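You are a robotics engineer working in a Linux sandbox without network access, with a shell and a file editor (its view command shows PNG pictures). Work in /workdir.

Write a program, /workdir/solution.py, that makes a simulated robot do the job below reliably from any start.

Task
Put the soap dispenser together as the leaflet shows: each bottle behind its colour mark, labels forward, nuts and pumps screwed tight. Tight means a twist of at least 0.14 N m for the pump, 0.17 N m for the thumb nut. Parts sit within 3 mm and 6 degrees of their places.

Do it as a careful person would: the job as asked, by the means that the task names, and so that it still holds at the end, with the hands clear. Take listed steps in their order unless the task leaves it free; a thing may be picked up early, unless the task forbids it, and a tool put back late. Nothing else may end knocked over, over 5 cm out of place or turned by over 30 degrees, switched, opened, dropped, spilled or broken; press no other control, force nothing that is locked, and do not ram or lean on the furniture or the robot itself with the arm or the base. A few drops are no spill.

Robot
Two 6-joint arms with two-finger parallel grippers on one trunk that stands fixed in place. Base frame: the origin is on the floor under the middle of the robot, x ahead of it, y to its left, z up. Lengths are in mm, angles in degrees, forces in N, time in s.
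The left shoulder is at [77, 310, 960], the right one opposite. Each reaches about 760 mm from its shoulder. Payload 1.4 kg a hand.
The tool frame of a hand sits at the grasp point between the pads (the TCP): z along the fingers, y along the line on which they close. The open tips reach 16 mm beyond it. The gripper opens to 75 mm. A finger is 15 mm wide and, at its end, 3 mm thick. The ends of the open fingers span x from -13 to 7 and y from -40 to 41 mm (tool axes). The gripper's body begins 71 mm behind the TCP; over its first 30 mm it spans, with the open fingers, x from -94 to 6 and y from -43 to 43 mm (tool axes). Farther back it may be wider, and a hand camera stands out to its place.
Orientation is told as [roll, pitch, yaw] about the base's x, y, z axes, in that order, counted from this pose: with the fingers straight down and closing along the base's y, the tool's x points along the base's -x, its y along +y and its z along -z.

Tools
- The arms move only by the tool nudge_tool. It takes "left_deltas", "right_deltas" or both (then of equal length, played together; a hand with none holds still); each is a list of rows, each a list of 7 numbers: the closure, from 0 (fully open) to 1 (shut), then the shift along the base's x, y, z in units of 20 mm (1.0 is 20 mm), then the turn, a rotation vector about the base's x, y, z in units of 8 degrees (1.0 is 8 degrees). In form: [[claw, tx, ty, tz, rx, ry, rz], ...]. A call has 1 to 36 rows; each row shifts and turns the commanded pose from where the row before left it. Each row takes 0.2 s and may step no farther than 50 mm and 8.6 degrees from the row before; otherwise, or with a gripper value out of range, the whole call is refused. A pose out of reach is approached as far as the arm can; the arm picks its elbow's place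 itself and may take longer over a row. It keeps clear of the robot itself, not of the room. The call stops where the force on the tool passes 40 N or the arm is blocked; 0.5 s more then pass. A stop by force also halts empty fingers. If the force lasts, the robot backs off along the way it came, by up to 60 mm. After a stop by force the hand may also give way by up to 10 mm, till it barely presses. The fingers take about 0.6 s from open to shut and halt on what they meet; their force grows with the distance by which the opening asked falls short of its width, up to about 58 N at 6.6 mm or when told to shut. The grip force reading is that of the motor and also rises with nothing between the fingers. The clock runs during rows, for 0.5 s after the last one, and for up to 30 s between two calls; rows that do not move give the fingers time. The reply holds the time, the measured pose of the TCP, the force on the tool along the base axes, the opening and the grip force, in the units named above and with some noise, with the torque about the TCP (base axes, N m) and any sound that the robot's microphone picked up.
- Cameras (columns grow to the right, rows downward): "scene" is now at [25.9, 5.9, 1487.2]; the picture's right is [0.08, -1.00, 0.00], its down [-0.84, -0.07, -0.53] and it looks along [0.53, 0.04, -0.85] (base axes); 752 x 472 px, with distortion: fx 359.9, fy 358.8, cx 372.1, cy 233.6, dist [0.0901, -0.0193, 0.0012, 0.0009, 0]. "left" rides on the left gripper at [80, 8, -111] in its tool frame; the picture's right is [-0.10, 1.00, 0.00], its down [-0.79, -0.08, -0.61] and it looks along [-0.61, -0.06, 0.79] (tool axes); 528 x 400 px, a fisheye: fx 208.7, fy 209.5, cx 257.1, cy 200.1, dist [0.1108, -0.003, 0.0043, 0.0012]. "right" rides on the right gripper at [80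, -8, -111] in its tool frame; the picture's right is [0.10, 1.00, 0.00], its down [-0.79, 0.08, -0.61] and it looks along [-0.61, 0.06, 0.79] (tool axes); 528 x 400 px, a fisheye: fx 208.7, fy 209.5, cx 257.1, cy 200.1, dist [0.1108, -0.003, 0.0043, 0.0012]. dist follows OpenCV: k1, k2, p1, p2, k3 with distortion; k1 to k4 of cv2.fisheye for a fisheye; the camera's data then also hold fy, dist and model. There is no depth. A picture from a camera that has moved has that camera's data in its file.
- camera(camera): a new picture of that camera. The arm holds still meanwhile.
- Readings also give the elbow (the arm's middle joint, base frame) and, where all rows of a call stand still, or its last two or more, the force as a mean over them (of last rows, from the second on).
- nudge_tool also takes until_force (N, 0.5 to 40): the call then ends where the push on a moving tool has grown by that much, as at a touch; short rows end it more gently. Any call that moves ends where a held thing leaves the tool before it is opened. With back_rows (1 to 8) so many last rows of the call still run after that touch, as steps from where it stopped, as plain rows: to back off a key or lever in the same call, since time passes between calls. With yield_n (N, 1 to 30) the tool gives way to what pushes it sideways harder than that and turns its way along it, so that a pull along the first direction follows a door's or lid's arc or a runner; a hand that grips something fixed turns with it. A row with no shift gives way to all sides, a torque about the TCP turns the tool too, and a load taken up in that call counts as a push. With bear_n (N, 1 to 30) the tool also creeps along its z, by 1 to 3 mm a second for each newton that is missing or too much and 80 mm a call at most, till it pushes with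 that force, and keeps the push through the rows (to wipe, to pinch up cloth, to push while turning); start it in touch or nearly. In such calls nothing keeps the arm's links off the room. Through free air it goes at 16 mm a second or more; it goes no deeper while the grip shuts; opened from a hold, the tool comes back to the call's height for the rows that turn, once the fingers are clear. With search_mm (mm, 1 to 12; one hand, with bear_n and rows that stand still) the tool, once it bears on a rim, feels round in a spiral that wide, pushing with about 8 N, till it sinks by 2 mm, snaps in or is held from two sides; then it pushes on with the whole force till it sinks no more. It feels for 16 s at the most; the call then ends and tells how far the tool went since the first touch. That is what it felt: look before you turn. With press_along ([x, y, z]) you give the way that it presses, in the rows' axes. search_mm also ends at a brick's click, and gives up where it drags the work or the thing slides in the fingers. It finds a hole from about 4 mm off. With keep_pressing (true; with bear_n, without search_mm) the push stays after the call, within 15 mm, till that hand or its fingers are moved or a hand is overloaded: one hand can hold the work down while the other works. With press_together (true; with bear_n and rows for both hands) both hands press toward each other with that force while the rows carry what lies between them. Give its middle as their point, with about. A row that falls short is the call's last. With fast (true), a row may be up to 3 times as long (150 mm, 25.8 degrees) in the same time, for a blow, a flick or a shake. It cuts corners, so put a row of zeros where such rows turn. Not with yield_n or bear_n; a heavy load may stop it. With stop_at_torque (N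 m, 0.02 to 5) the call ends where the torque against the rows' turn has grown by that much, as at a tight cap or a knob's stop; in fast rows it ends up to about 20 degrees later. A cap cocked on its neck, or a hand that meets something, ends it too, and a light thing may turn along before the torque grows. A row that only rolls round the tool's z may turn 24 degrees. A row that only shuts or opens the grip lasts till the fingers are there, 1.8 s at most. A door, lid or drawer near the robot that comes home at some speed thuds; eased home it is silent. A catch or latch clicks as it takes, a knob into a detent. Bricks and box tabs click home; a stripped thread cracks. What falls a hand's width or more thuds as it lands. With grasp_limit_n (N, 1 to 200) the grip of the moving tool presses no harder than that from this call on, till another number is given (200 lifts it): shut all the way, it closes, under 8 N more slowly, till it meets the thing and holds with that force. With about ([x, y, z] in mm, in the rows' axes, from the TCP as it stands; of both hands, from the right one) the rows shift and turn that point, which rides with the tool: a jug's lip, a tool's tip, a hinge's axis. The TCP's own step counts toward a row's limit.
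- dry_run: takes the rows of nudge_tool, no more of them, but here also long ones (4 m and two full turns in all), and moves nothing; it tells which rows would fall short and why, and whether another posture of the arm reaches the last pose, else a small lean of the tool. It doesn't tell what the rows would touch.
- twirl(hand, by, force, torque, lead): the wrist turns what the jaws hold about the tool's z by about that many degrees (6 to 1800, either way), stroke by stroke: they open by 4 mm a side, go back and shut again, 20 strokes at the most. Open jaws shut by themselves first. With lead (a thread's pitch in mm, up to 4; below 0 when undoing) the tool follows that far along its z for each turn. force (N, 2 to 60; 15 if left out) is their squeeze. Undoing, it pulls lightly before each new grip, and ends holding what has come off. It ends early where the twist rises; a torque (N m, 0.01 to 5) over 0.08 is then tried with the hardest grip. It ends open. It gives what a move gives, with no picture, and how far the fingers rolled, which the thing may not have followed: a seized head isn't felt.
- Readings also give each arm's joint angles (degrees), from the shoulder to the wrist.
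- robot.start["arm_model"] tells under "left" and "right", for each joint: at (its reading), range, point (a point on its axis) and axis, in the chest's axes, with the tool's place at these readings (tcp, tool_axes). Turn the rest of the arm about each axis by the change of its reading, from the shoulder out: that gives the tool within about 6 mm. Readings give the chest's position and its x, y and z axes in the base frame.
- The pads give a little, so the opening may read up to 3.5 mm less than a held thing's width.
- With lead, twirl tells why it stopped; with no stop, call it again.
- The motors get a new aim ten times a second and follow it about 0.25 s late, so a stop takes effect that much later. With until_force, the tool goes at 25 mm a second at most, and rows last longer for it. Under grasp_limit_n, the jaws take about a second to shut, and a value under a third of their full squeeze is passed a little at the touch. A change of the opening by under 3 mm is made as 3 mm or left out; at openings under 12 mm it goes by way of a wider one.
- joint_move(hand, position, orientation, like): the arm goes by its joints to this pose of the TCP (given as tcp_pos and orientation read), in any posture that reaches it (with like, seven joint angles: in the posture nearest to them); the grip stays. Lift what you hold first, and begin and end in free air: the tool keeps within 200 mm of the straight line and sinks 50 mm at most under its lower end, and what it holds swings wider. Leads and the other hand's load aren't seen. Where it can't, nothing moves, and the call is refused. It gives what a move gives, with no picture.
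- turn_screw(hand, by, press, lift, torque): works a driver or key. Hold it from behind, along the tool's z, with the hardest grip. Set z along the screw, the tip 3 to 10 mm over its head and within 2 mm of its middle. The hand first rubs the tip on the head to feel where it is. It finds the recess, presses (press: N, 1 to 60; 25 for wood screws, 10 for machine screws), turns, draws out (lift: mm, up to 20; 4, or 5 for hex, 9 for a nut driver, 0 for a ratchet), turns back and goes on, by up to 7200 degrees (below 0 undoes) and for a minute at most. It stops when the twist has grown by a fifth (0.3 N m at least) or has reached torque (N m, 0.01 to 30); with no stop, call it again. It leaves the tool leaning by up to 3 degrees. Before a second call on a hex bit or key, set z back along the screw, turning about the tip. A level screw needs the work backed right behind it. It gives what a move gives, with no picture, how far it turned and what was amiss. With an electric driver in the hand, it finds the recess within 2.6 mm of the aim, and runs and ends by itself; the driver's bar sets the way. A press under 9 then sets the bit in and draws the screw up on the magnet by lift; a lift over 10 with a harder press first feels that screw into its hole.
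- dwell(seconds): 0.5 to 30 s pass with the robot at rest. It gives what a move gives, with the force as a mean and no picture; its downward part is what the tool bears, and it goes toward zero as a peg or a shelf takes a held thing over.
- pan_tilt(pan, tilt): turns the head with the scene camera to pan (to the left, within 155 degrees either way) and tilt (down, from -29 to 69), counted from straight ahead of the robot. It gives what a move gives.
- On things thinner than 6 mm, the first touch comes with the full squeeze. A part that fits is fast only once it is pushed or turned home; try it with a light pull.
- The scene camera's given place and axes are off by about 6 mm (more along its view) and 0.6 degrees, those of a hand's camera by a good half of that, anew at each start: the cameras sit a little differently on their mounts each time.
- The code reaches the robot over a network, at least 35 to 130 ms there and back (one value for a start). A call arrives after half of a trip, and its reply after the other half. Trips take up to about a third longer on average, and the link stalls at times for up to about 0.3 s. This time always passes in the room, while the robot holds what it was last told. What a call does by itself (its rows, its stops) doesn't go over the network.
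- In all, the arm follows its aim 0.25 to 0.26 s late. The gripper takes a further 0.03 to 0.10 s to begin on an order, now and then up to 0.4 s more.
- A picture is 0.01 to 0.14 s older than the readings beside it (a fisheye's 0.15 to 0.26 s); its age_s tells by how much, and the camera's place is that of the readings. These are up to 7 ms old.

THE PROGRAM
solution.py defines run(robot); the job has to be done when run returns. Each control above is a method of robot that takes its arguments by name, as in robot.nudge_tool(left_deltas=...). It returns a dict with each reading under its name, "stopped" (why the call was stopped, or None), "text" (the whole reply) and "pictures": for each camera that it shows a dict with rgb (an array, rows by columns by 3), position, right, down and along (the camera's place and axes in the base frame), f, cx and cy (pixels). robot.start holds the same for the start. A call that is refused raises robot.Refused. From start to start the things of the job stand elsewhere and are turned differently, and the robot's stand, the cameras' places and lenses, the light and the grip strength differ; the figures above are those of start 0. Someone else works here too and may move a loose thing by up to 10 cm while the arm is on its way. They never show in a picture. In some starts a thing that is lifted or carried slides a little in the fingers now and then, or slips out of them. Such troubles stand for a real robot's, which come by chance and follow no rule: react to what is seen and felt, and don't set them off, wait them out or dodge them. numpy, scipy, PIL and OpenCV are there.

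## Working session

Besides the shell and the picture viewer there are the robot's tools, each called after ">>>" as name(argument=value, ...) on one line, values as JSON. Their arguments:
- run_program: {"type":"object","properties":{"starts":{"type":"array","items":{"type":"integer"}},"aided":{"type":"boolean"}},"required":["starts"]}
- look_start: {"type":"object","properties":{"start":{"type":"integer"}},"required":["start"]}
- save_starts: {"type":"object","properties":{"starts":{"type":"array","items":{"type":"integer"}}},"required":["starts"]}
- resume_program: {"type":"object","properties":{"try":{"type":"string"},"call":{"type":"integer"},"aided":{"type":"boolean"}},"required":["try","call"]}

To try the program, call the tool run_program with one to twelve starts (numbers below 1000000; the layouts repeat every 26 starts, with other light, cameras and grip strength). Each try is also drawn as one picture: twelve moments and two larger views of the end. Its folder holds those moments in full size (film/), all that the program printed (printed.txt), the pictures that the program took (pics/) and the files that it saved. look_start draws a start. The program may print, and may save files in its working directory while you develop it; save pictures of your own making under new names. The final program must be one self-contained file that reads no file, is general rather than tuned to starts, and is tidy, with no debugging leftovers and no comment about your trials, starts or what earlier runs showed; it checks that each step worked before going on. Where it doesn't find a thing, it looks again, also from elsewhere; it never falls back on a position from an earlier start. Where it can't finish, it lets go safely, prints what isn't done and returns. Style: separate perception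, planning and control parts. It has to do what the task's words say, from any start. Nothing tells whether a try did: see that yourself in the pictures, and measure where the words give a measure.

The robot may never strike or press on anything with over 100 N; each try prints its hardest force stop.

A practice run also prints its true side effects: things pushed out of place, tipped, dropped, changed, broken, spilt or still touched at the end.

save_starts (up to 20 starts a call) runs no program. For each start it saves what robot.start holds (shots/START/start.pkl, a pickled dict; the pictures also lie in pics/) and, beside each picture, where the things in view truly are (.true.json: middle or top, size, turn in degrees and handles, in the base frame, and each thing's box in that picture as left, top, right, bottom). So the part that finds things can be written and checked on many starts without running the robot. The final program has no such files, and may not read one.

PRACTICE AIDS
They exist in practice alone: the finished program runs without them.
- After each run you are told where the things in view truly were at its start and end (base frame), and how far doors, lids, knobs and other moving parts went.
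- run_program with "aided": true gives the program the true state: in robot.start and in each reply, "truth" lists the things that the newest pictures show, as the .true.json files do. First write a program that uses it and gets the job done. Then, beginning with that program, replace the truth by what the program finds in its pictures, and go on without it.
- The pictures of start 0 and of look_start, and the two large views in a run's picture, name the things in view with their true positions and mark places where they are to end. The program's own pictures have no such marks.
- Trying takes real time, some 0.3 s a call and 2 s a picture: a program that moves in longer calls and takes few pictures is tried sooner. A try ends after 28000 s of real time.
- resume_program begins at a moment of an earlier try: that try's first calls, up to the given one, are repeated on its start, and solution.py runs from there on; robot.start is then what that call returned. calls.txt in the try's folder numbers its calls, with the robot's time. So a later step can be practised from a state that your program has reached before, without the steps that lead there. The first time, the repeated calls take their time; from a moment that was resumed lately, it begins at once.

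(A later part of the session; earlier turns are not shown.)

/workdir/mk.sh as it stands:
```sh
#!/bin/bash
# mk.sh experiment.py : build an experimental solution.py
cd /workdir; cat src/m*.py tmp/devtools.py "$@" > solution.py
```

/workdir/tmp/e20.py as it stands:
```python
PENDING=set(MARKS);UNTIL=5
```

```bash
cd /workdir; cat src/m9_job.py; ./mk.sh tmp/drop.py tmp/e20.py
```

```text
# ==================================================================================================
# Planning: the job
# ==================================================================================================

TRIES = 5                 # at each step
HEAD_PANS, HEAD_TILT = (12, -12, 34), 58
SURE = 0.975              # the odds at which a label's side counts as known
NECK_TOP = BASE[2] + BOTTLE_TOP - THREADS["pump"].seat        # over a pump's seat

BOTTLE_FEED = Feed(35, 1.5, ((16, 23), (-2, 5)))
PLATE_FEED = Feed(28, 1.2, ((15, 21.5), (-1, 9)))
NUT_FEED = Feed(13, 0.7, ((-1, 8.4),))
TUBE_FEED = Feed(NECK_TOP + TUBE + 8, 2.5, ((NECK_TOP + TUBE - 16, NECK_TOP + TUBE - 6),))
COLLAR_FEED = Feed(NECK_TOP + 4, 1.0, ((-2, 11),))
NUT_START = 60.0          # a turn that makes a nut's thread hold
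NOZZLE_START = 3.0        # a pump is tight after two turns and this much more
PAN_LEAN = 16.0
PAN_SLIDES = ((3.0, -5, -4, -6), (3.0, 12, -4, -6), (-1.0, 8, -4, -5), (-0.5, 4, 19, -6))    # arguments of tipped_pan


def tipped_pan(end, pitch, along, forward, up):
    """The pan in the holder's frame, tipped onto the front corner at one end and shifted toward that corner."""
    tipped = about((end * PAN[0], -PAN[1], 0), turned(x=PAN_LEAN) @ turned(y=end * pitch))
    return moved(end * along, PAN_Y - forward, BASE[2] + up) @ tipped


class Job:
    """The leaflet's steps. Each one first looks at how far it has got, so it can be tried again."""

    def __init__(self, robot):
        self.robot, self.world = robot, World(robot.start)
        self.watch = Watch(robot, self.world)
        self.hands = Hands(robot, self.world, self.watch)

    def steps(self):
        """What to do, by which method, and with which arguments."""
        return [("find the parts", self.get_acquainted), ("stand the holder within reach", self.stand_holder),
                *((f"put the {name} in", self.fit_bottle, name) for name in ("green bottle", "white bottle", "orange bottle")),
                ("put the lock plate on", self.fit_plate),
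                *((f"screw the {name} on", self.fit_nut, name) for name in NUTS),
                *((f"screw the {name} on", self.fit_pump, name) for name in PUMPS),
                ("put the drip pan in", self.fit_pan), ("check the dispenser", self.check)]

    def run(self):
        steps = self.steps()
        while steps and self.attempt(*steps[0]):
            steps.pop(0)
        print("Not done: " + "; ".join(step[0] for step in steps) if steps else "The dispenser is put together.")

    def attempt(self, what, method, *arguments):
        for tries in range(TRIES):
            try:
                if tries:
                    self.hands.clear()
                    self.watch.survey()
                method(*arguments)
                return True
            except (Trouble, self.robot.Refused) as trouble:
                print(f"Could not {what}: {trouble}.")
        with contextlib.suppress(Trouble, self.robot.Refused):
            self.hands.clear()
        return False

    # ---- looking

    def look_from(self, hand, place, worth):
        """Go to the view that is worth most. Returns whether there was one."""
        tool = choose_view(self.watch, hand, place, worth)
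        if tool is not None:
            self.hands.travel(hand, tool)
            self.hands.arms[hand].open(FULL_OPENING)
        return tool is not None

    def locate(self, *names):
        """Search for the strays, and for those of these things whose place is not known."""
        world, strays = self.world, self.watch.strays
        while strays:
            self.search_near(strays[0], world.pose(strays[0])[:3, 3])
            strays.pop(0)
        for pan in HEAD_PANS:
            if not world.shapes.keys() >= set(names):
                self.hands.park(*SIDE)
                self.robot.pan_tilt(pan=pan, tilt=HEAD_TILT)
                self.watch.survey()
        for name in names:
            places = [world.pose(other)[:3, 3] for other in world.shapes if other not in PARTS and name in PARTS]
            if name not in world.shapes and not any(self.search_near(name, place) for place in places):
                raise Trouble(f"the {name} is nowhere to be seen")

    def search_near(self, name, place):
        """Look at the surroundings of a place from several sides, until they show a part. Returns whether they did."""
        world, hand = self.world, nearest_hand(place)
        across = np.linspace(-STRAY, STRAY, 15)
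        points = grid(place[0] + across, place[1] + across, [TABLE + 20])
        wanted, views = np.exp(-(length(points[:, :2] - place[:2]) / STRAY) ** 2), []

        def shown(view):
            return (view.free[view.index(view.project(points))] > 0) & view.unhidden(points, world.solids())

        def worth(view):
            apart = min([120, *(length(view.pose[:3, 3] - other.pose[:3, 3]) for other in views)])
            return (view.tool[2, 3] > CRUISE) and apart * wanted[shown(view)].sum()

        self.hands.park(*SIDE)
        for camera in ("scene", hand, hand, hand, hand, hand):
            if camera == "scene" or self.look_from(hand, place, worth):
                views.append(self.watch.picture(camera))
                self.watch.learn(views[-1])
                wanted[shown(views[-1])] /= 2
            if len(views) in (4, 6) and self.watch.search_stray(views, name, place):
                return True
        return False

    def get_acquainted(self):
        """Find the parts, then let each hand look at those on its side, which calibrates its arm."""
        self.locate("holder")
        places = [pose[:3, 3] for _, pose in self.world.solids()]
        for hand in ("right", "left"):
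            middle = np.mean([place for place in places if nearest_hand(place) == hand] or places, 0)
            radius = np.clip(length(middle[:2] - shoulder(hand)[:2]) - 50, 280, 390)
            point, good = from_polar(hand, (radius, bearing(hand, middle), 950, 0, 0, 0))[:3, 3], 0
            for spin in (-45, 45, 0, -80, 80):
                if good < 2:
                    self.hands.travel(hand, viewing_pose(hand, point, 10, spin))
                    good += len(self.watch.see(hand)) > 1
            if good < 2:
                raise Trouble(f"the {hand} camera does not show the parts")

    def read_label(self, name):
        """The side of a bottle that bears its label. Looks from as many places as that takes."""
        world, labels = self.world, self.watch.labels

        def worth(view):
            odds, total = label_odds(labels[name]), 0.0
            for k in np.flatnonzero(odds > 0.01):
                sharpness = label_pixels(view, world.pose(name) @ turned(z=90 * k), others)[1]
                total += odds[k] * np.clip(sharpness - 0.22, 0, 0.4)
            return total and total * view.outline(world.shapes[name], world.pose(name)).share

        for _ in range(6):
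            place, others = world.pose(name)[:3, 3], world.solids(name)
            if label_odds(labels[name]).max() > SURE or not self.look_from(nearest_hand(place), place, worth):
                break
            self.watch.see(nearest_hand(place), name)
        return int(labels[name].argmax())

    def inspect(self, hand, name):
        """Look at a part once more, from a side that differs from where the hand's camera is now."""
        world, pose = self.world, self.world.pose(name)
        before, others = world.pose(hand + " camera")[:3, 3] - pose[:3, 3], world.solids(name)

        def worth(view):
            sight = view.pose[:3, 3] - pose[:3, 3]
            apart = length(np.cross(sight, before)) / length(sight) / length(before)
            return apart * view.outline(world.shapes[name], pose, others).share / length(sight)

        if self.look_from(hand, pose[:3, 3], worth):
            self.watch.see(hand, name)

    def sits(self, name, seat, across=2.7, up=1.5, tilt=3.0):
        """Whether a part is on the holder, close to a seat that is given in the holder's frame."""
        if name not in self.world.shapes or self.world.parent(name) != "holder":
            return False
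        off, period = inverse(seat) @ self.world.pose(name, "holder"), self.world.shapes[name].period
        turn = wrap(heading(off), 360 if name in MARKS else period)
        return length(off[:2, 3]) < across and abs(off[2, 3]) < up and lean(off) < tilt and abs(turn) < 5.5

    def rest(self, name, seat):
        """Having seen that a part sits, believe that it lies flat at its seat's height."""
        pose = self.world.pose(name, "holder")
        self.world.put(name, upright(*pose[:2, 3], seat[2, 3], heading(pose)), spread_on_plane(0.5, 0.5), "holder")

    # ---- getting hold of parts

    def plan(self, name, ways):
        """How to take a part along one of these ways. One that lies awkwardly is first put down elsewhere."""
        for _ in range(3):
            kinds = [kind_of(name)]
            if self.world.pose(name)[2, 2] < np.cos(10 * DEGREE) and name not in MARKS:
                kinds += RESCUES[family(name)]
            plan = choose_grasp(self.world, name, ways, kinds)
            if plan:
                return plan
            self.rearrange(name)
        raise Trouble(f"no hand can take the {name} to its place")

    def rearrange(self, name):
        """Put a part down on a free place, upright if that can be done in one move."""
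        plan = choose_grasp(self.world, name, resting_ways(self.world, name), RESCUES[family(name)])
        if plan is None:
            raise Trouble(f"no hand can get at the {name}")
        self.hands.take(name, plan)
        self.hands.put_down(plan.hand, name, None, plan.way.seat)
        self.watch.see(plan.hand, name)
        self.inspect(plan.hand, name)

    # ---- the steps

    def stand_holder(self):
        world = self.world
        for _ in range(3):
            self.locate("holder")
            pose, goal = world.pose("holder"), choose_holder_place(world)
            now, then = reach_margin(np.array([(*T[:2, 3], heading(T)) for T in (pose, goal)]))
            if now > 3 or then < now + 10:
                return
            way = Way(goal, [blend(pose, goal, share) for share in (0.5, 1)], 0)
            plan = choose_grasp(world, "holder", [way], [kind_of("holder")])
            if plan is None:
                raise Trouble("no hand can take the holder")
            self.hands.drag(plan)

    def ways_to(self, seat, heights, cost=0.0):
        """The way straight down to a seat that is given in the holder's frame."""
        return Way(seat, [moved(z=z) @ self.world.pose("holder") @ seat for z in heights], cost)

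    def bottle_ways(self, name, side):
        """Into the pocket from its front or back. A wrong turn is a stopgap, to be put right by a second grasp."""
        ways = []
        for k in range(4):
            seat = moved(MARKS[name], ROW, BASE[2]) @ turned(z=-90 * k)
            if k == side or not self.sits(name, seat):
                down = self.ways_to(seat, (BOTTLE_FEED.hover + 8, 0), 0 if k == side else 60 + 10 * ((k - side) % 2 == 0))
                ways += [down._replace(poses=[self.world.pose("holder") @ moved(0, y, BOTTLE_FEED.hover + 14) @ seat,
                                              *down.poses]) for y in (-65, 65)]
        return sorted(ways, key=lambda way: way.cost)

    def fit_bottle(self, name):
        world, hands = self.world, self.hands
        self.locate("holder", name)
        for _ in range(6):
            if lean(world.pose(name)) > 30:
                self.rearrange(name)
                continue
            side = self.read_label(name)
            seat = moved(MARKS[name], ROW, BASE[2]) @ turned(z=-90 * side)
            if self.sits(name, seat):
                self.rest(name, seat)
                return
            plan = self.plan(name, self.bottle_ways(name, side))
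            in_pocket = length((inverse(seat) @ world.pose(name, "holder"))[:2, 3]) < 10
            hand, entry = plan.hand, inverse(world.pose("holder")) @ plan.way.poses[0]
            hands.take(name, plan)
            if in_pocket:
                out = upright(*entry[:3, 3], heading(world.pose(name, "holder")))
                hands.shift(hand, name, world.pose(name), world.pose("holder") @ out, 8)
            hands.bring(hand, name, world.pose("holder") @ entry)
            if self.watch.labels[name].argmax() != side:
                raise Trouble("its label is on another side")
            hover = moved(z=BOTTLE_FEED.hover + 6) @ plan.way.seat
            hands.shift(hand, name, world.pose("holder") @ entry, world.pose("holder") @ hover, 8)
            hands.feed(hand, name, lambda: world.pose("holder") @ plan.way.seat, grid([-20, 20], [-20, 20], [0]), BOTTLE_FEED)
            hands.let_go(hand, name, "holder", plan.way.seat)
            self.watch.see(hand, name)
        raise Trouble("it does not sit as it should")

    def fit_plate(self):
        world, hands, seat = self.world, self.hands, moved(0, ROW, POST_TOP)
        self.locate("holder", "plate")
        if not self.sits("plate", seat, tilt=1.5):
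            plan = self.plan("plate", [self.ways_to(seat @ turned(z=yaw), (45, 0)) for yaw in (0, 180)])
            hands.take("plate", plan)
            hands.bring(plan.hand, "plate", moved(z=45) @ world.pose("holder") @ plan.way.seat)
            hands.feed(plan.hand, "plate", lambda: world.pose("holder") @ plan.way.seat,
                       grid([-POST, POST], [0], [0]), PLATE_FEED)
            hands.let_go(plan.hand, "plate", "holder", moved(z=1) @ plan.way.seat, (1, 1, 2.5, 2, 1.5, 1))
            self.watch.see(plan.hand, "plate")
            if not self.sits("plate", seat, tilt=1.5):
                self.inspect(plan.hand, "plate")
            if not self.sits("plate", seat, tilt=1.5):
                raise Trouble("it does not lie on the posts")
        self.rest("plate", seat)

    def is_threaded(self, name, axis, highest):
        """Whether a part stands on a thread whose seat is given in the holder's frame."""
        if name not in self.world.shapes or self.world.parent(name) != "holder":
            return False
        off = inverse(axis) @ self.world.pose(name, "holder")
        return length(off[:2, 3]) < 2.7 and -1.5 < off[2, 3] < highest and lean(off) < 5

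    def fit_nut(self, name):
        world, hands = self.world, self.hands
        seat = moved(POST * (2 * NUTS.index(name) - 1), ROW, THREADS["nut"].seat)
        self.locate("holder", name)
        if not self.is_threaded(name, seat, 8.4):
            ways = [self.ways_to(seat @ turned(z=yaw), (30, 0)) for yaw in range(0, 360, 10)]
            ways = [way._replace(poses=[*way.poses, way.poses[-1] @ turned(z=-NUT_START)]) for way in ways]
            plan = self.plan(name, ways)
            hands.take(name, plan)
            hands.bring(plan.hand, name, moved(z=30) @ world.pose("holder") @ plan.way.seat)
            hands.feed(plan.hand, name, lambda: world.pose("holder") @ plan.way.seat, np.zeros((1, 3)), NUT_FEED)
            hands.leave_on_thread(plan.hand, name, world.pose("holder") @ plan.way.seat, NUT_FEED.steps[-1][0], NUT_START)
            self.watch.see(plan.hand, name)
            if not self.is_threaded(name, seat, 8.4):
                raise Trouble("it did not take the thread")
        Screwing(hands, name).tighten()
        self.rest(name, seat)

    def neck_seat(self, bottle, yaw=0.0):
        """Where a pump sits on a bottle, in the holder's frame."""
        return upright(*carry(self.world.pose(bottle, "holder"), (0, 0, SHOULDER))[:2], THREADS["pump"].seat, yaw)

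    def fit_pump(self, name):
        """The pumps go on from the bottle farthest from their board, so the hand need not reach over one."""
        world, hands = self.world, self.hands
        self.locate("holder", name, *MARKS)
        bottle = next((bottle for bottle in MARKS if self.is_threaded(name, self.neck_seat(bottle), 11)), None)
        if bottle is None:
            bare = [bottle for bottle in MARKS
                    if not any(self.is_threaded(pump, self.neck_seat(bottle), 11) for pump in PUMPS)]
            bottle = max(bare, key=lambda bottle: length(world.pose(bottle)[:3, 3] - shoulder("right")))
            plan = self.plan(name, [self.ways_to(self.neck_seat(bottle, -yaw), (TUBE_FEED.hover + 6, 0), yaw / 60)
                                    for yaw in range(10, 360, 10)])

            def seat():
                return world.pose("holder") @ self.neck_seat(bottle, heading(plan.way.seat))

            hands.take(name, plan)
            hands.bring(plan.hand, name, moved(z=TUBE_FEED.hover + 6) @ seat())
            hands.feed(plan.hand, name, seat, np.array([(0, 0, -TUBE), (0, 0, 0)]), TUBE_FEED)
            hands.shift(plan.hand, name, moved(z=TUBE_FEED.steps[-1][0]) @ seat(), moved(z=COLLAR_FEED.hover + 4) @ seat(), 6)
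            hands.feed(plan.hand, name, seat, np.zeros((1, 3)), COLLAR_FEED)
            hands.leave_on_thread(plan.hand, name, seat(), 0, 0)
            world.loosen(bottle, spread_on_plane(0.5, 1.5))
            self.watch.see(plan.hand, name)
            if not self.is_threaded(name, self.neck_seat(bottle), 11):
                raise Trouble("it does not stand on the neck")
        screwing = Screwing(hands, name)
        if screwing.height > 5.5:
            screwing.point(NOZZLE_START)
        world.loosen(bottle, spread_on_plane(0.5, 1.5))
        screwing.tighten()
        world.loosen(bottle, spread_on_plane(0.5, 1.5))

    def fit_pan(self):
        """A pan that seems to have an edge on its rim is rubbed home. After that, a doubt counts for less."""
        world, seat = self.world, moved(0, PAN_Y, BASE[2])
        self.locate("holder", "pan")
        if not self.sits("pan", seat, across=8, up=5, tilt=12):
            self.lay_pan()
        for highest in (2.3, 3.0, 3.6):
            corners = carry(world.pose("pan", "holder"), grid([-1, 1], [-1, 1], [0]) * PAN)
            if self.sits("pan", seat, across=3.5, up=3, tilt=6) and corners[:, 2].max() < BASE[2] + highest:
                return
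            for take in takes(world, "pan", [PAN_RUB])[:1]:
                self.hands.rub("pan", take)
                self.watch.see(take.hand, "pan")
                self.inspect(take.hand, "pan")
        raise Trouble("it does not lie in its rim")

    def lay_pan(self):
        """The bottles leave room only for a leaning hand. So the pan is set down on a corner, slid against
        the rim's end, laid on its front edge, slid against the rim's front, and let go."""
        world, hands = self.world, self.hands
        ways = [self.ways_to(tipped_pan(end, *PAN_SLIDES[0][:3], 0) @ turned(z=yaw), (0,)) for end in (-1, 1) for yaw in (0, 180)]
        ways = [way._replace(poses=[world.pose("holder") @ moved(0, -18, 45) @ way.seat, *way.poses]) for way in ways]
        plan = self.plan("pan", ways)
        hand, landing = plan.hand, plan.way.seat
        end, flip = np.sign(landing[0, 2]), turned(z=180 * (landing[0, 0] < 0))

        def over(y, z):
            return world.pose("holder") @ moved(0, y, z) @ landing

        hands.take("pan", plan)
        hands.bring(hand, "pan", over(-18, 45))
        hands.shift(hand, "pan", over(-18, 45), over(-5, 18), 6)
        hands.line_up(hand, "pan", lambda: over(-1, 12), grid([-1, 1], [0], [0]) * PAN, 1.8, "pan", "holder")
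        stops = [over(-1, 12), *(world.pose("holder") @ tipped_pan(end, *slide) @ flip for slide in PAN_SLIDES)]
        for a, b in zip(stops, stops[1:]):
            hands.shift(hand, "pan", a, b, 3)
        hands.check_load(hand, "pan")
        hands.let_go(hand, "pan", "holder", moved(0, PAN_Y, BASE[2] + 1) @ flip, (2, 2, 2, 4, 1.5, 1))
        self.watch.see(hand, "pan")
        self.inspect(hand, "pan")

    def check(self):
        self.hands.park(*SIDE)
        gone = self.watch.learn(self.watch.picture("scene"))[1]
        amiss = [name for name in gone if not name.endswith("board")]
        if amiss:
            raise Trouble("the head camera does not show in place: " + ", ".join(amiss))


def run(robot):
    Job(robot).run()
```

>>> run_program(starts=[26,27,28,29], aided=true)

```text
start 26: the program ran to its end; ended at 538 s after 204 calls; force stops 0; side effects: none; picture: runs/033_start26/film.png
truly, at the start (base frame, mm): dispenser holder middle [467.0, 77.0, 798.0], turned -64.0 degrees; shampoo refill bottle middle [546.0, 324.0, 806.0], turned -30.0 degrees; conditioner refill bottle middle [487.0, 420.0, 806.0], turned -119.0 degrees; body wash refill bottle middle [456.0, 303.0, 806.0], turned -143.0 degrees; lock plate middle [414.0, -154.0, 763.0], turned 6.0 degrees; drip pan middle [357.0, 403.0, 757.0], turned -83.0 degrees; pump middle [558.0, -134.0, 813.0], turned -84.0 degrees; pump middle [565.0, -204.0, 813.0], turned -84.0 degrees; pump middle [572.0, -274.0, 813.0], turned -84.0 degrees; thumb nut middle [373.0, -269.0, 756.0], turned -166.0 degrees; thumb nut middle [473.0, -277.0, 756.0], turned -61.0 degrees; note block middle [308.0, 585.0, 780.0], turned -86.0 degrees; bottle board middle [449.0,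 390.0, 744.0], turned -83.0 degrees; steel cup middle [308.0, 680.0, 777.0], turned -90.0 degrees; green caddy middle [485.0, 630.0, 772.0], turned -90.0 degrees; pump board middle [456.0, -215.0, 780.0], turned -84.0 degrees
truly, at the end (base frame, mm): dispenser holder middle [365.0, 76.0, 798.0], turned -76.0 degrees; shampoo refill bottle middle [374.0, 137.0, 809.0], turned -76.0 degrees; conditioner refill bottle middle [386.0, 82.0, 809.0], turned -76.0 degrees; body wash refill bottle middle [399.0, 27.0, 809.0], turned -76.0 degrees; lock plate middle [414.0, -154.0, 763.0], turned 6.0 degrees; drip pan middle [357.0, 403.0, 757.0], turned -83.0 degrees; pump middle [558.0, -134.0, 813.0], turned -84.0 degrees; pump middle [565.0, -204.0, 813.0], turned -84.0 degrees; pump middle [572.0, -274.0, 813.0], turned -84.0 degrees; thumb nut middle [373.0, -269.0, 756.0], turned -166.0 degrees; thumb nut middle [473.0, -277.0, 756.0], turned -61.0 degrees; bottle board middle [449.0, 390.0, 744.0], turned -83.0 degrees; pump board middle [456.0, -215.0, 780.0], turned -84.0 degrees; leaflet middle [782.0, 142.0, 873.0], turned -101.0 degrees
Could not put the green bottle in: injected drop.
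Could not put the white bottle in: injected drop.
Could not put the orange bottle in: injected drop.
The dispenser is put together.

start 27: the program ran to its end; ended at 468 s after 174 calls; force stops 0; side effects: none; picture: runs/033_start27/film.png
truly, at the start (base frame, mm): dispenser holder middle [429.0, 134.0, 798.0], turned -12.0 degrees; shampoo refill bottle middle [555.0, 401.0, 806.0], turned -81.0 degrees; conditioner refill bottle middle [479.0, 502.0, 806.0], turned -75.0 degrees; body wash refill bottle middle [444.0, 401.0, 806.0], turned -31.0 degrees; lock plate middle [413.0, -109.0, 763.0], turned 1.0 degrees; drip pan middle [351.0, 350.0, 757.0], turned 112.0 degrees; pump middle [559.0, -101.0, 813.0], turned -89.0 degrees; pump middle [560.0, -171.0, 813.0], turned -89.0 degrees; pump middle [561.0, -241.0, 813.0], turned -89.0 degrees; thumb nut middle [351.0, -220.0, 756.0], turned -89.0 degrees; thumb nut middle [480.0, -223.0, 756.0], turned 111.0 degrees; note block middle [308.0, 635.0, 780.0], turned -86.0 degrees; bottle board middle [443.0, 439.0, 744.0], turned -81.0 degrees; steel cup middle [308.0, 730.0, 777.0], turned -90.0 degrees; green caddy middle [485.0, 680.0, 772.0], turned -90.0 degrees; pump board middle [450.0, -173.0, 780.0], turned -89.0 degrees
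truly, at the end (base frame, mm): dispenser holder middle [379.0, 88.0, 798.0], turned -72.0 degrees; shampoo refill bottle middle [555.0, 401.0, 806.0], turned -81.0 degrees; conditioner refill bottle middle [248.0, 45.0, 764.0], turned -45.0 degrees; body wash refill bottle middle [417.0, 41.0, 809.0], turned -72.0 degrees; lock plate middle [413.0, -109.0, 763.0], turned 1.0 degrees; drip pan middle [351.0, 350.0, 757.0], turned 112.0 degrees; pump middle [559.0, -101.0, 813.0], turned -89.0 degrees; pump middle [560.0, -171.0, 813.0], turned -89.0 degrees; pump middle [561.0, -241.0, 813.0], turned -89.0 degrees; thumb nut middle [351.0, -220.0, 756.0], turned -89.0 degrees; thumb nut middle [480.0, -223.0, 756.0], turned 111.0 degrees; note block middle [308.0, 635.0, 780.0], turned -86.0 degrees; steel cup middle [308.0, 730.0, 777.0], turned -90.0 degrees; bottle board middle [443.0, 439.0, 744.0], turned -81.0 degrees; green caddy middle [485.0, 680.0, 772.0], turned -90.0 degrees
Could not put the green bottle in: injected drop.
Could not put the white bottle in: injected drop.
Could not put the white bottle in: something holds the left hand back.
Could not put the white bottle in: something holds the left hand back.
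Could not put the white bottle in: something holds the left hand back.
Not done: put the white bottle in; put the orange bottle in

start 28: the program ran to its end; ended at 797 s after 305 calls; force stops 0; side effects: none; picture: runs/033_start28/film.png
truly, at the start (base frame, mm): dispenser holder middle [488.0, 132.0, 798.0], turned -49.0 degrees; shampoo refill bottle middle [555.0, 378.0, 806.0], turned -90.0 degrees; conditioner refill bottle middle [510.0, 488.0, 806.0], turned -90.0 degrees; body wash refill bottle middle [450.0, 378.0, 806.0], turned -90.0 degrees; lock plate middle [403.0, -86.0, 763.0], turned 2.0 degrees; drip pan middle [341.0, 449.0, 757.0], turned -52.0 degrees; pump middle [549.0, -77.0, 813.0], turned -88.0 degrees; pump middle [551.0, -147.0, 813.0], turned -88.0 degrees; pump middle [553.0, -217.0, 813.0], turned -88.0 degrees; thumb nut middle [342.0, -198.0, 756.0], turned -88.0 degrees; thumb nut middle [448.0, -180.0, 756.0], turned -81.0 degrees; note block middle [308.0, 635.0, 780.0], turned -86.0 degrees; bottle board middle [450.0, 433.0, 744.0], turned -90.0 degrees; steel cup middle [308.0, 730.0, 777.0], turned -90.0 degrees; green caddy middle [485.0, 680.0, 772.0], turned -90.0 degrees; pump board middle [441.0, -150.0, 780.0], turned -88.0 degrees
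truly, at the end (base frame, mm): dispenser holder middle [375.0, 56.0, 798.0], turned -2.0 degrees; shampoo refill bottle middle [319.0, 80.0, 809.0], turned -2.0 degrees; conditioner refill bottle middle [376.0, 78.0, 809.0], turned -1.0 degrees; body wash refill bottle middle [432.0, 76.0, 809.0], turned -2.0 degrees; lock plate middle [403.0, -86.0, 763.0], turned 2.0 degrees; drip pan middle [341.0, 449.0, 757.0], turned -52.0 degrees; pump middle [549.0, -77.0, 813.0], turned -88.0 degrees; pump middle [551.0, -147.0, 813.0], turned -88.0 degrees; pump middle [553.0, -217.0, 813.0], turned -88.0 degrees; thumb nut middle [342.0, -198.0, 756.0], turned -88.0 degrees; thumb nut middle [448.0, -180.0, 756.0], turned -81.0 degrees; pump board middle [441.0, -150.0, 780.0], turned -88.0 degrees; bottle board middle [450.0, 433.0, 744.0], turned -90.0 degrees; leaflet middle [756.0, 144.0, 873.0], turned -95.0 degrees
Could not put the green bottle in: the left arm was stopped: stopped in row 5 (left hand): the held thing left the tool; the commanded pose is now the measured one.
Could not put the green bottle in: injected drop.
Could not put the white bottle in: injected drop.
Could not put the orange bottle in: injected drop.
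The dispenser is put together.

start 29: the program ran to its end; ended at 731 s after 260 calls; force stops 0; side effects: none; picture: runs/033_start29/film.png
truly, at the start (base frame, mm): dispenser holder middle [370.0, 115.0, 798.0], turned 10.0 degrees; shampoo refill bottle middle [492.0, 391.0, 806.0], turned -98.0 degrees; conditioner refill bottle middle [463.0, 507.0, 806.0], turned -98.0 degrees; body wash refill bottle middle [388.0, 406.0, 806.0], turned -98.0 degrees; lock plate middle [375.0, -52.0, 763.0], turned -6.0 degrees; drip pan middle [302.0, 558.0, 757.0], turned -25.0 degrees; pump middle [520.0, -62.0, 813.0], turned -96.0 degrees; pump middle [513.0, -131.0, 813.0], turned -96.0 degrees; pump middle [506.0, -201.0, 813.0], turned -96.0 degrees; thumb nut middle [319.0, -176.0, 756.0], turned 133.0 degrees; thumb nut middle [431.0, -182.0, 756.0], turned -138.0 degrees; bottle board middle [396.0, 461.0, 744.0], turned -98.0 degrees; note block middle [258.0, 685.0, 780.0], turned -86.0 degrees; steel cup middle [258.0, 780.0, 777.0], turned -90.0 degrees; green caddy middle [435.0, 730.0, 772.0], turned -90.0 degrees; pump board middle [404.0, -120.0, 780.0], turned -96.0 degrees
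truly, at the end (base frame, mm): dispenser holder middle [336.0, 95.0, 798.0], turned 11.0 degrees; shampoo refill bottle middle [275.0, 189.0, 769.0], turned 137.0 degrees; conditioner refill bottle middle [332.0, 116.0, 809.0], turned 11.0 degrees; body wash refill bottle middle [387.0, 127.0, 809.0], turned 10.0 degrees; lock plate middle [375.0, -52.0, 763.0], turned -6.0 degrees; drip pan middle [302.0, 559.0, 757.0], turned -25.0 degrees; pump middle [520.0, -62.0, 813.0], turned -96.0 degrees; pump middle [513.0, -131.0, 813.0], turned -96.0 degrees; pump middle [506.0, -201.0, 813.0], turned -96.0 degrees; thumb nut middle [319.0, -176.0, 756.0], turned 133.0 degrees; thumb nut middle [431.0, -182.0, 756.0], turned -138.0 degrees; note block middle [258.0, 685.0, 780.0], turned -86.0 degrees; steel cup middle [258.0, 780.0, 777.0], turned -90.0 degrees; bottle board middle [397.0, 462.0, 744.0], turned -98.0 degrees; green caddy middle [435.0, 730.0, 772.0], turned -90.0 degrees
Could not put the green bottle in: injected drop.
Could not put the white bottle in: injected drop.
Could not put the orange bottle in: injected drop.
Could not put the orange bottle in: the orange bottle is not where it was.
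Could not put the orange bottle in: the orange bottle is not where it was.
Could not put the orange bottle in: the orange bottle is not where it was.
Not done: put the orange bottle in
```

```bash
cd /workdir; cat tmp/v.sh; W=150 tmp/v.sh 033 27 60 175 'see |   white|   green' | head -120
```

```text
#!/bin/bash
# v.sh run start from to [grep -v pattern]
awk -v a=$3 -v b=$4 '$1>=a && $1<=b' /workdir/runs/$1_start$2/trace.txt | sed -E 's/ +/ /g; s/\[ /[/g; s/ (pubo|bobo):[0-9./]+//g; s/0\.([0-9][0-9])/\1/g' | grep -vE "${5:-NOTHING}" | cut -c1-${W:-190}
 60 191 settle miss [1.1 -0.2 1.4] [-0.3 -0.5 -0.2]
 61 191 green bottle on None T(22.9 -16.9 62 y0 t55) err(-0.8 0.3 0.3 y-0 l56) [0. 0. 8. 0.]
 62 194 slide miss [0.3 -0.8 0.8] [0. 0.1 -0.4] F [0. -1.1 2.5]
 62 194 shut_on left green bottle 30
 63 196 opening 21.4
 63 196 lift left green bottle
 67 201 green bottle on left T(20.9 -10.0 99 y-1 t54) err(-1.0 0.7 -1.0 y1 l56) grip [81.1 -0.5 70.6 -97.3 -96. 46.3] [0. 0. 8. 0.]
 67 201 put_down left green bottle
 67 201 travel left
 68 210 line_up left green bottle 3
 69 213 settle miss [-3.1 2.8 -6.5] [1.2 0.9 0.2]
 70 215 settle miss [0.4 1.2 -1.3] [0.6 0.2 -0.1]
 71 215 green bottle on left T(-96.9 99.8 99 y-103 t1) err(-0.4 0.2 0.6 y1 l1) grip [80.9 -0.6 70.9 -97.3 -96.5 45.9] [0. 0. 8. 0.]
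 72 219 settle miss [-0.6 0.2 -3.6] [0.4 0.4 0.2]
 73 219 green bottle on left T(-94.3 97.9 98 y-102 t1) err(-0.9 -0.1 -0.2 y0 l0) grip [80.9 -0.6 70.9 -97.2 -96.6 45.8] [0. 0. 8. 0.]
 74 224 slide miss [-1.5 0.6 2.7] [0.8 0.1 -0. ] F [-0.1 -0.1 2.7]
 74 224 let_go left green bottle
 78 228 green bottle on None T(-96.3 98.6 57 y-102 t0) err(-0.3 -0.8 -0.5 y0 l1) [0. 0. 8. 0.]
 78 228 travel left
 81 238 green bottle on None T(-96.3 98.6 57 y-102 t0) err(-1.1 -0.8 -0.4 y0 l0) [-5. 0. 8. 0.]
 81 238 plan green bottle left w 21.6 tilt 0.0 at take 13 at place 0.0 rating -15 cost 0 0s
 81 238 take green bottle
 81 238 grip green bottle
 82 241 travel left
 84 246 green bottle on None T(-96.3 98.6 57 y-102 t0) err(-1.1 -0.6 -0.3 y0 l0) [-5. 0. 8. 0.]
 84 246 line_up left left 1.8 green bottle
 85 249 settle miss [0.5 -1.9 2.2] [-0.1 -0.5 -0. ]
 86 252 settle miss [-1. 0.9 0.5] [-0. -0. -0.1]
 87 252 green bottle on None T(-96.3 98.6 57 y-102 t0) err(-1.2 -0.6 -0.3 y0 l0) [-5. 0. 8. 0.]
 88 255 slide miss [0.6 -1.3 2. ] [-0. -0.2 -0.2] F [0.5 0.4 1.7]
 88 255 shut_on left green bottle 30
 89 257 opening 20.6
 89 257 lift left green bottle
 93 261 green bottle on left T(-96.3 98.6 85 y-102 t1) err(-1.0 -0.5 -0.1 y0 l1) grip [1.2 -0.1 112.6 -69. -166.1 -0.1] [-5. 0. 8. 0.]
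 93 261 bring left green bottle
 93 261 travel left
 95 269 green bottle on left T(55.4 -46.4 115 y-1 t1) err(-0.6 0.0 0.2 y1 l1) grip [1.4 -0. 112.2 -69.1 -166.1 -0.2] [-5. 0. 8. 0.]
 96 273 slide miss [-0.4 1.9 -6.9] [0.7 0.6 0.1] F [-5.8 2.5 -3.3]
 96 273 feed left green bottle
 96 273 line_up left green bottle 1.5 green bottle holder
 97 276 settle miss [0.7 1.5 -4.8] [0.9 0.1 0.2]
 98 278 settle miss [0.5 1.2 -3.1] [0.2 0.3 0.1]
 99 281 settle miss [-0.3 -0.2 -1.1] [0.3 0.2 -0. ]
 100 281 green bottle on left T(56.4 21.6 102 y-1 t0) err(-0.5 0.1 1.2 y1 l0) grip [1. -0. 112.1 69.2 166. 0.3] [-5. 0. 8. 0.]
 101 284 slide miss [-0.2 0.5 1.4] [-0.1 -0.1 0.2] F [1. -0.3 0.2]
 102 284 green bottle on left T(56.4 21.6 86 y-1 t0) err(-0.3 -0.1 0.4 y1 l1) grip [2.1 -0.2 112.1 -69.4 -165.6 -0.1] [-5. 0. 8. 0.]
 103 287 slide miss [-0.4 -0.1 2.5] [-0.3 0. 0.1] F [0.7 0.2 3.2]
 104 287 green bottle on left T(55.5 21.9 69 y-1 t0) err(0.5 0.3 0.8 y1 l0) grip [1.4 -0.2 112. -69.7 -165.9 -0.3] [-5. 0. 8. 0.]
 104 287 let_go left green bottle holder
 108 293 green bottle on holder T(55.5 21.9 69 y-1 t0) err(0.1 0.7 0.4 y1 l0) [-5. 0. 8. 0.]
 108 293 == done put the green bottle in T(55.5 21.9 69 y-1 t0) err(0.2 0.6 0.0 y1 l0) | holder T(379.0 88.0 798 y-72 t0) err(-5.6 -7.4 0.0 y-1 l0)
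 108 293 == put the white bottle in
 108 293 plan white bottle left w 21.6 tilt 8.0 at take 8.0 at place 8.0 rating -1.58 cost 0 0s
 108 293 take white bottle
 108 293 grip white bottle
 108 293 travel left
 110 300 white bottle on None T(-362.8 223.0 66 y-3 t0) err(-2.0 -3.3 0.0 y-1 l0) [-8. 0. 0. 8.]
 110 300 line_up left left 1.8 white bottle
 111 302 settle miss [0.9 -0.3 4.4] [0.2 -0.5 -0.3]
 112 305 settle miss [-0. -0.5 -1.9] [-0.1 0.1 0.1]
 113 305 white bottle on None T(-362.8 223.0 66 y-3 t0) err(-2.2 -3.4 0.0 y-0 l0) [-8. 0. 0. 8.]
 114 308 slide miss [0.7 -1. -0.3] [0.2 0.2 -0.3] F [-0.8 -1.2 1. ]
 114 308 shut_on left white bottle 30
 115 310 opening 20.6
 115 310 lift left white bottle
 119 314 white bottle on left T(-362.8 216.7 94 y-4 t2) err(-1.6 -3.1 -0.8 y0 l2) grip [15.6 0.2 109.9 22.2 -170.5 -1.5] [-8. 0. 0. 8.]
 121 323 SOUND ['heard: thud']
 121 323 INJECTED white bottle 23 31 [332.9 69.3 1007.8]
 121 323 TROUBLE in fit_bottle injected drop
 121 323 clear
 121 323 lose white bottle
 123 326 JOINTMOVE
 127 334 travel left
 130 345 travel left
 132 351 JOINTMOVE
 133 351 travel left
 135 360 find_stray white bottle 4 rating 72 18s
 135 360 stray white bottle True None T(0.4 -137.9 24 y27 t90) err(1.1 0.5 -3.0 y0 l90)
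 135 360 plan white bottle left w 47.6 tilt 50.0 at take 418 at place 50.0 rating -35.47 cost 6.73 3s
 135 360 take white bottle
 135 360 grip white bottle
 136 382 travel left
 139 390 white bottle on None T(0.4 -137.9 24 y27 t90) err(0.8 1.1 -2.9 y0 l90) [0. 0. -5. 0.]
 139 390 line_up left left 1.8 white bottle
 140 392 settle miss [1.6 -5.4 75.9] [0.6 -0.9 -1.9]
 141 395 settle miss [2.1 -4.9 83.7] [0.7 -2.1 -3.5]
 141 395 TROUBLE in line_up something holds the left hand back
 141 395 clear
 143 397 JOINTMOVE
 146 408 white bottle on None T(0.4 -137.9 24 y27 t90) err(0.6 1.4 -3.1 y1 l90) [0. 0. -7.5 0. ]
 146 408 white bottle on None T(0.4 -137.9 24 y27 t90) err(0.5 1.6 -3.4 y1 l89) [0. 0. -8. 0.]
 146 408 plan white bottle left w 47.6 tilt 50.0 at take 481 at place 50.0 rating -35.6 cost 6.71 2s
 146 408 take white bottle
 146 408 grip white bottle
 146 408 travel left
 149 421 white bottle on None T(0.4 -137.9 24 y27 t90) err(0.3 1.2 -4.3 y1 l89) [0. 0. -8. 0.]
 149 421 line_up left left 1.8 white bottle
 150 423 settle miss [-1.3 5.6 79.8] [1.6 0.9 1.1]
 151 426 settle miss [-1.8 1.1 83.5] [2. -0.6 -0.8]
 151 426 TROUBLE in line_up something holds the left hand back
 151 426 clear
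 153 428 JOINTMOVE
 156 438 white bottle on None T(0.4 -137.9 24 y27 t90) err(0.4 1.5 -4.1 y1 l89) [0. 0. -8. 0.]
 156 438 white bottle on None T(0.4 -137.9 24 y27 t90) err(0.4 1.7 -4.1 y1 l89) [0. 0. -8. 0.]
 156 438 plan white bottle left w 47.6 tilt 50.0 at take 41.26 at place 50.0 rating -35.9 cost 6.71 2s
 156 438 take white bottle
 156 438 grip white bottle
 156 438 travel left
 159 451 white bottle on None T(0.4 -137.9 24 y27 t90) err(0.0 1.4 -4.7 y1 l89) [0. 0. -8. 0.]
 159 451 line_up left left 1.8 white bottle
 160 453 settle miss [-2.7 4. 81.2] [1.2 0.9 1. ]
 161 456 settle miss [-1.7 -2. 85.3] [2. -0.4 -1.6]
 161 456 TROUBLE in line_up something holds the left hand back
 161 456 clear
 163 458 JOINTMOVE
 165 468 == FAILED put the white bottle in T(0.4 -137.9 24 y27 t90) err(0.0 1.4 -4.7 y1 l89) | holder T(379.0 88.0 798 y-72 t0) err(-5.8 -7.5 0.0 y-1 
 165 468 END holder T(379.0 88.0 798 y-72 t0) err(-5.8 -7.5 0.0 y-1 l0)
 165 468 END pump board 
 165 468 END bottle board T(-314.0 169.3 4 y-9 t0) err(-1.3 -2.5 0.0 y0 l0)
 165 468 END plate T(197.9 -28.5 23 y73 t0) err(-0.3 2.1 0.0 y0 l0)
```

```bash
cd /workdir; W=170 tmp/v.sh 033 29 185 260 | head -120
```

```text
 185 496 see l holder:77/70/77 plate:86/51/84 orbo:68/13/66 finu:68/1.00/63 grbo:70/68/69 whbo:71/61/66
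 185 496 white bottle on left T(0.1 21.4 85 y-2 t1) err(-0.9 0.8 0.8 y2 l1) grip [1.4 -0.3 110.6 -84.9 -158.6 -0.1] [5. -5. -8. 0.]
 186 499 slide miss [-0.6 0.4 3. ] [0.3 0.1 0. ] F [-0.4 0.3 4.7]
 187 499 see l holder:75/69/74 plate:86/46/85 finu:61/82/53 grbo:72/51/69 whbo:72/48/69
 187 499 white bottle on left T(0.1 21.4 69 y-2 t0) err(-0.6 0.8 0.6 y2 l0) grip [0.4 -0.3 111.1 84.3 158.9 0.3] [5. -5. -8. 0.]
 187 499 let_go left white bottle holder
 191 505 see l holder:77/76/76 plate:85/69/85 orbo:55/21/32 finu:70/1.00/65 grbo:70/54/69 whbo:72/89/71
 191 505 white bottle on holder T(0.3 22.4 69 y-2 t0) err(-0.5 -0.1 -0.1 y1 l1) [5. -5. -8. 0.]
 191 505 == done put the white bottle in T(0.3 22.4 69 y-2 t0) err(-0.8 -0.5 0.0 y1 l0) | holder T(336.0 95.0 798 y11 t0) err(-7.1 -2.4 0.0 y-1 l0)
 191 505 == put the orange bottle in
 191 505 plan orange bottle left w 21.6 tilt 0.0 at take 0.0 at place 0.0 rating 0.0 cost 0 0s
 191 505 take orange bottle
 191 505 grip orange bottle
 191 505 travel left
 193 514 see l orbo:72/1.00/70
 193 514 orange bottle on None T(211.0 262.6 66 y-109 t0) err(-4.2 0.3 0.0 y0 l0) [-8. 0. -2.9 8. ]
 193 514 line_up left left 1.8 orange bottle
 194 516 settle miss [0.8 0.3 1.8] [0.2 -0.3 0. ]
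 195 516 see l orbo:76/1.00/75
 195 516 orange bottle on None T(211.0 262.6 66 y-109 t0) err(-4.2 0.3 0.0 y0 l0) [-8. 0. -2.9 8. ]
 196 519 slide miss [0.7 -0.7 0.5] [0.2 0. -0.1] F [0.9 0.1 1.4]
 196 519 shut_on left orange bottle 30
 197 521 opening 21.2
 197 521 lift left orange bottle
 201 526 see l pan:86/29/86 orbo:71/63/67
 201 526 orange bottle on left T(202.1 264.3 93 y-109 t3) err(-4.4 -0.4 -0.7 y0 l3) grip [0. 0.2 111.8 156.1 -89.3 -0.1] [-8. 0. -2.9 8. ]
 203 536 SOUND ['heard: thud']
 203 536 INJECTED orange bottle 23 45 [320.7 219.7 1009.1]
 203 536 TROUBLE in fit_bottle injected drop
 203 536 clear
 203 536 lose orange bottle
 206 545 see s holder:71/80/70 plate:87/1.00/87 pan:86/1.00/86 fipu:70/97/63 sepu:71/96/66 thpu:70/96/65 finu:81/1.00/80 senu:75/1.00/75 grbo:69/84/65 whbo:71/91/65
 206 545 see s holder:71/80/70 plate:87/1.00/87 pan:86/1.00/86 fipu:70/96/63 sepu:71/96/66 thpu:70/96/65 finu:81/1.00/80 senu:75/1.00/75 grbo:68/84/64 whbo:71/91/65
 207 545 see s holder:71/80/70 plate:87/1.00/87 pan:86/1.00/86 fipu:70/96/62 sepu:71/96/65 thpu:70/96/64 finu:80/1.00/79 senu:74/1.00/73 grbo:69/84/64 whbo:71/91/65
 207 545 travel left
 210 554 see l holder:67/76/63 plate:83/30/83 grbo:75/10/75 whbo:75/74/73
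 210 554 travel left
 212 562 see l holder:74/50/72 pan:72/18/30 grbo:77/92/75 whbo:79/94/79
 212 562 travel left
 215 572 see l holder:76/57/75 plate:87/85/86 fipu:74/90/71 sepu:58/71/54 thpu:67/87/64 senu:83/1.00/82 grbo:74/93/69 whbo:68/70/64
 215 572 find_stray orange bottle 4 rating 64 10s
 215 572 stray orange bottle True None T(-41.9 103.9 29 y126 t90) err(-1.1 -0.4 -2.2 y-0 l90)
 215 572 plan orange bottle left w 47.6 tilt 50.0 at take 41.94 at place 50.0 rating -39.19 cost 1.57 1s
 215 572 take orange bottle
 215 572 grip orange bottle
 216 586 travel left
 219 595 see l holder:35/55/30 !pan:28/88/08 grbo:77/54/73 whbo:70/73/68 !orbo:09/1.00/06
 219 595 orange bottle on None T(-41.9 103.9 29 y126 t90) err(-1.2 -0.4 -2.2 y-0 l90) [0. 0. 0. 0.]
 219 595 TROUBLE in see the orange bottle is not where it was
 219 595 clear
 221 600 JOINTMOVE
 224 608 see s holder:71/81/70 plate:87/1.00/87 pan:86/1.00/86 fipu:71/96/63 sepu:71/96/65 thpu:70/96/64 finu:80/1.00/79 senu:74/1.00/73 grbo:70/85/65 whbo:72/91/66 orbo:
 224 608 orange bottle on None T(-41.9 103.9 29 y126 t90) err(0.5 -1.2 -2.1 y0 l90) [0. 0. 2.5 0. ]
 224 608 lose orange bottle
 224 608 see s holder:71/81/70 plate:87/1.00/87 pan:86/1.00/86 fipu:71/96/63 sepu:71/96/66 thpu:70/96/64 finu:80/1.00/79 senu:74/1.00/73 grbo:70/85/65 whbo:71/91/66
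 225 608 see s holder:71/81/70 plate:87/1.00/87 pan:86/1.00/86 fipu:70/96/62 sepu:72/96/66 thpu:70/96/64 finu:81/1.00/79 senu:74/1.00/73 grbo:68/85/63 whbo:71/91/65
 225 608 travel left
 228 618 see l holder:64/70/56 plate:60/10/40 grbo:78/75/77 whbo:77/30/77
 228 618 travel left
 230 624 see l holder:78/69/77 plate:86/1.00/86 pan:81/86/51 fipu:85/19/83 sepu:61/95/56 thpu:71/95/66 finu:82/1.00/80 senu:76/1.00/73 grbo:66/83/65 whbo:80/92/78
 230 624 travel left
 232 632 see l holder:69/80/66 plate:80/42/80 fipu:65/84/63 thpu:67/60/58 grbo:71/49/67 whbo:78/61/75
 232 632 find_stray orange bottle 4 rating 63 10s
 232 632 stray orange bottle True None T(-41.9 103.9 29 y126 t90) err(-0.3 -1.5 -1.5 y0 l89)
 232 632 plan orange bottle left w 47.6 tilt 50.0 at take 42.57 at place 50.0 rating -41.63 cost 1.58 2s
 232 632 take orange bottle
 232 632 grip orange bottle
 233 647 travel left
 236 656 see l holder:49/55/44 !pan:43/90/10 fipu:73/16/70 grbo:79/40/73 whbo:72/72/70 !orbo:25/1.00/18
 236 656 orange bottle on None T(-41.9 103.9 29 y126 t90) err(-0.3 -1.4 -1.5 y0 l89) [0. 0. 0. 0.]
 236 656 TROUBLE in see the orange bottle is not where it was
 236 656 clear
 238 660 JOINTMOVE
 241 669 see s holder:72/81/71 plate:87/1.00/87 pan:86/1.00/86 fipu:71/96/63 sepu:71/96/66 thpu:70/96/64 finu:81/1.00/79 senu:74/1.00/73 grbo:71/85/66 whbo:72/91/67 orbo:
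 241 669 orange bottle on None T(-41.9 103.9 29 y126 t90) err(0.3 -1.5 -1.2 y0 l90) [0. 0. 2.5 0. ]
 241 669 lose orange bottle
 241 669 see s holder:72/81/72 plate:87/1.00/87 pan:86/1.00/86 fipu:71/96/63 sepu:71/96/65 thpu:70/96/64 finu:81/1.00/79 senu:74/1.00/73 grbo:71/85/66 whbo:72/91/67
 242 669 see s holder:72/81/71 plate:87/1.00/87 pan:86/1.00/86 fipu:70/96/63 sepu:72/96/66 thpu:70/96/65 finu:81/1.00/79 senu:74/1.00/73 grbo:69/85/64 whbo:72/91/66
 242 669 travel left
 245 679 see l holder:63/70/55 plate:60/13/44 grbo:78/75/77 whbo:75/28/69
 245 679 travel left
 247 685 see l holder:77/69/77 plate:86/1.00/86 pan:81/86/49 fipu:86/17/86 sepu:64/95/60 thpu:68/95/62 finu:86/1.00/86 senu:77/1.00/74 grbo:65/83/64 whbo:80/92/77
 247 685 travel left
 249 693 see l holder:68/80/64 plate:78/41/77 fipu:66/84/65 thpu:67/44/62 grbo:69/47/65 whbo:80/58/78
 249 693 find_stray orange bottle 4 rating 61 11s
 249 693 stray orange bottle True None T(-41.9 103.9 29 y126 t90) err(-0.2 -1.5 -1.9 y0 l89)
 249 693 plan orange bottle left w 47.6 tilt 50.0 at take 42.49 at place 50.0 rating -41.61 cost 1.57 2s
 249 693 take orange bottle
 249 693 grip orange bottle
 250 708 travel left
 253 718 see l holder:35/56/31 !pan:32/88/18 grbo:77/41/59 whbo:76/70/75 !orbo:11/1.00/07
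 253 718 orange bottle on None T(-41.9 103.9 29 y126 t90) err(-0.3 -1.5 -1.9 y0 l89) [0. 0. 0. 0.]
 253 718 TROUBLE in see the orange bottle is not where it was
 253 718 clear
 255 722 JOINTMOVE
 257 731 == FAILED put the orange bottle in T(-41.9 103.9 29 y126 t90) err(-0.3 -1.5 -1.9 y0 l89) | holder T(336.0 95.0 798 y11 t0) err(-8.0 -2.5 0.0 y-1 l0)
 257 731 END holder T(336.0 95.0 798 y11 t0) err(-8.0 -2.5 0.0 y-1 l0)
 257 731 END pump board 
 257 731 END bottle board T(129.9 348.6 4 y-109 t0) err(-4.0 -0.6 0.0 y0 l0)
 257 731 END plate T(10.2 -151.7 23 y-17 t0) err(0.4 0.9 0.0 y1 l0)
 257 731 END pan T(55.2 462.0 17 y-36 t0) err(-3.6 -1.2 0.5 y-0 l0)
 257 731 END first pump T(150.7 -189.2 73 y-107 t0) err(0.9 2.0 0.3 y-0 l0)
 257 731 END second pump T(110.4 -323.0 73 y-107 t0) err(1.5 1.5 0.3 y2 l0)
 257 731 END third pump T(130.6 -255.6 73 y-107 t0) err(1.1 1.2 0.3 y1 l0)
 257 731 END first nut T(-68.4 -262.8 16 y122 t0) err(1.6 0.6 0.5 y-0 l0)
 257 731 END second nut T(40.4 -290.0 16 y-149 t0) err(1.3 1.0 0.5 y-0 l0)
 257 731 END green bottle T(56.2 21.7 69 y-1 t0) err(-0.5 0.6 0.0 y1 l0)
 257 731 END white bottle T(0.1 21.4 69 y0 t0) err(-0.8 0.5 0.0 y0 l0)
 257 731 END orange bottle T(-41.9 103.9 29 y126 t90) err(-0.3 -1.5 -1.9 y0 l89)
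```

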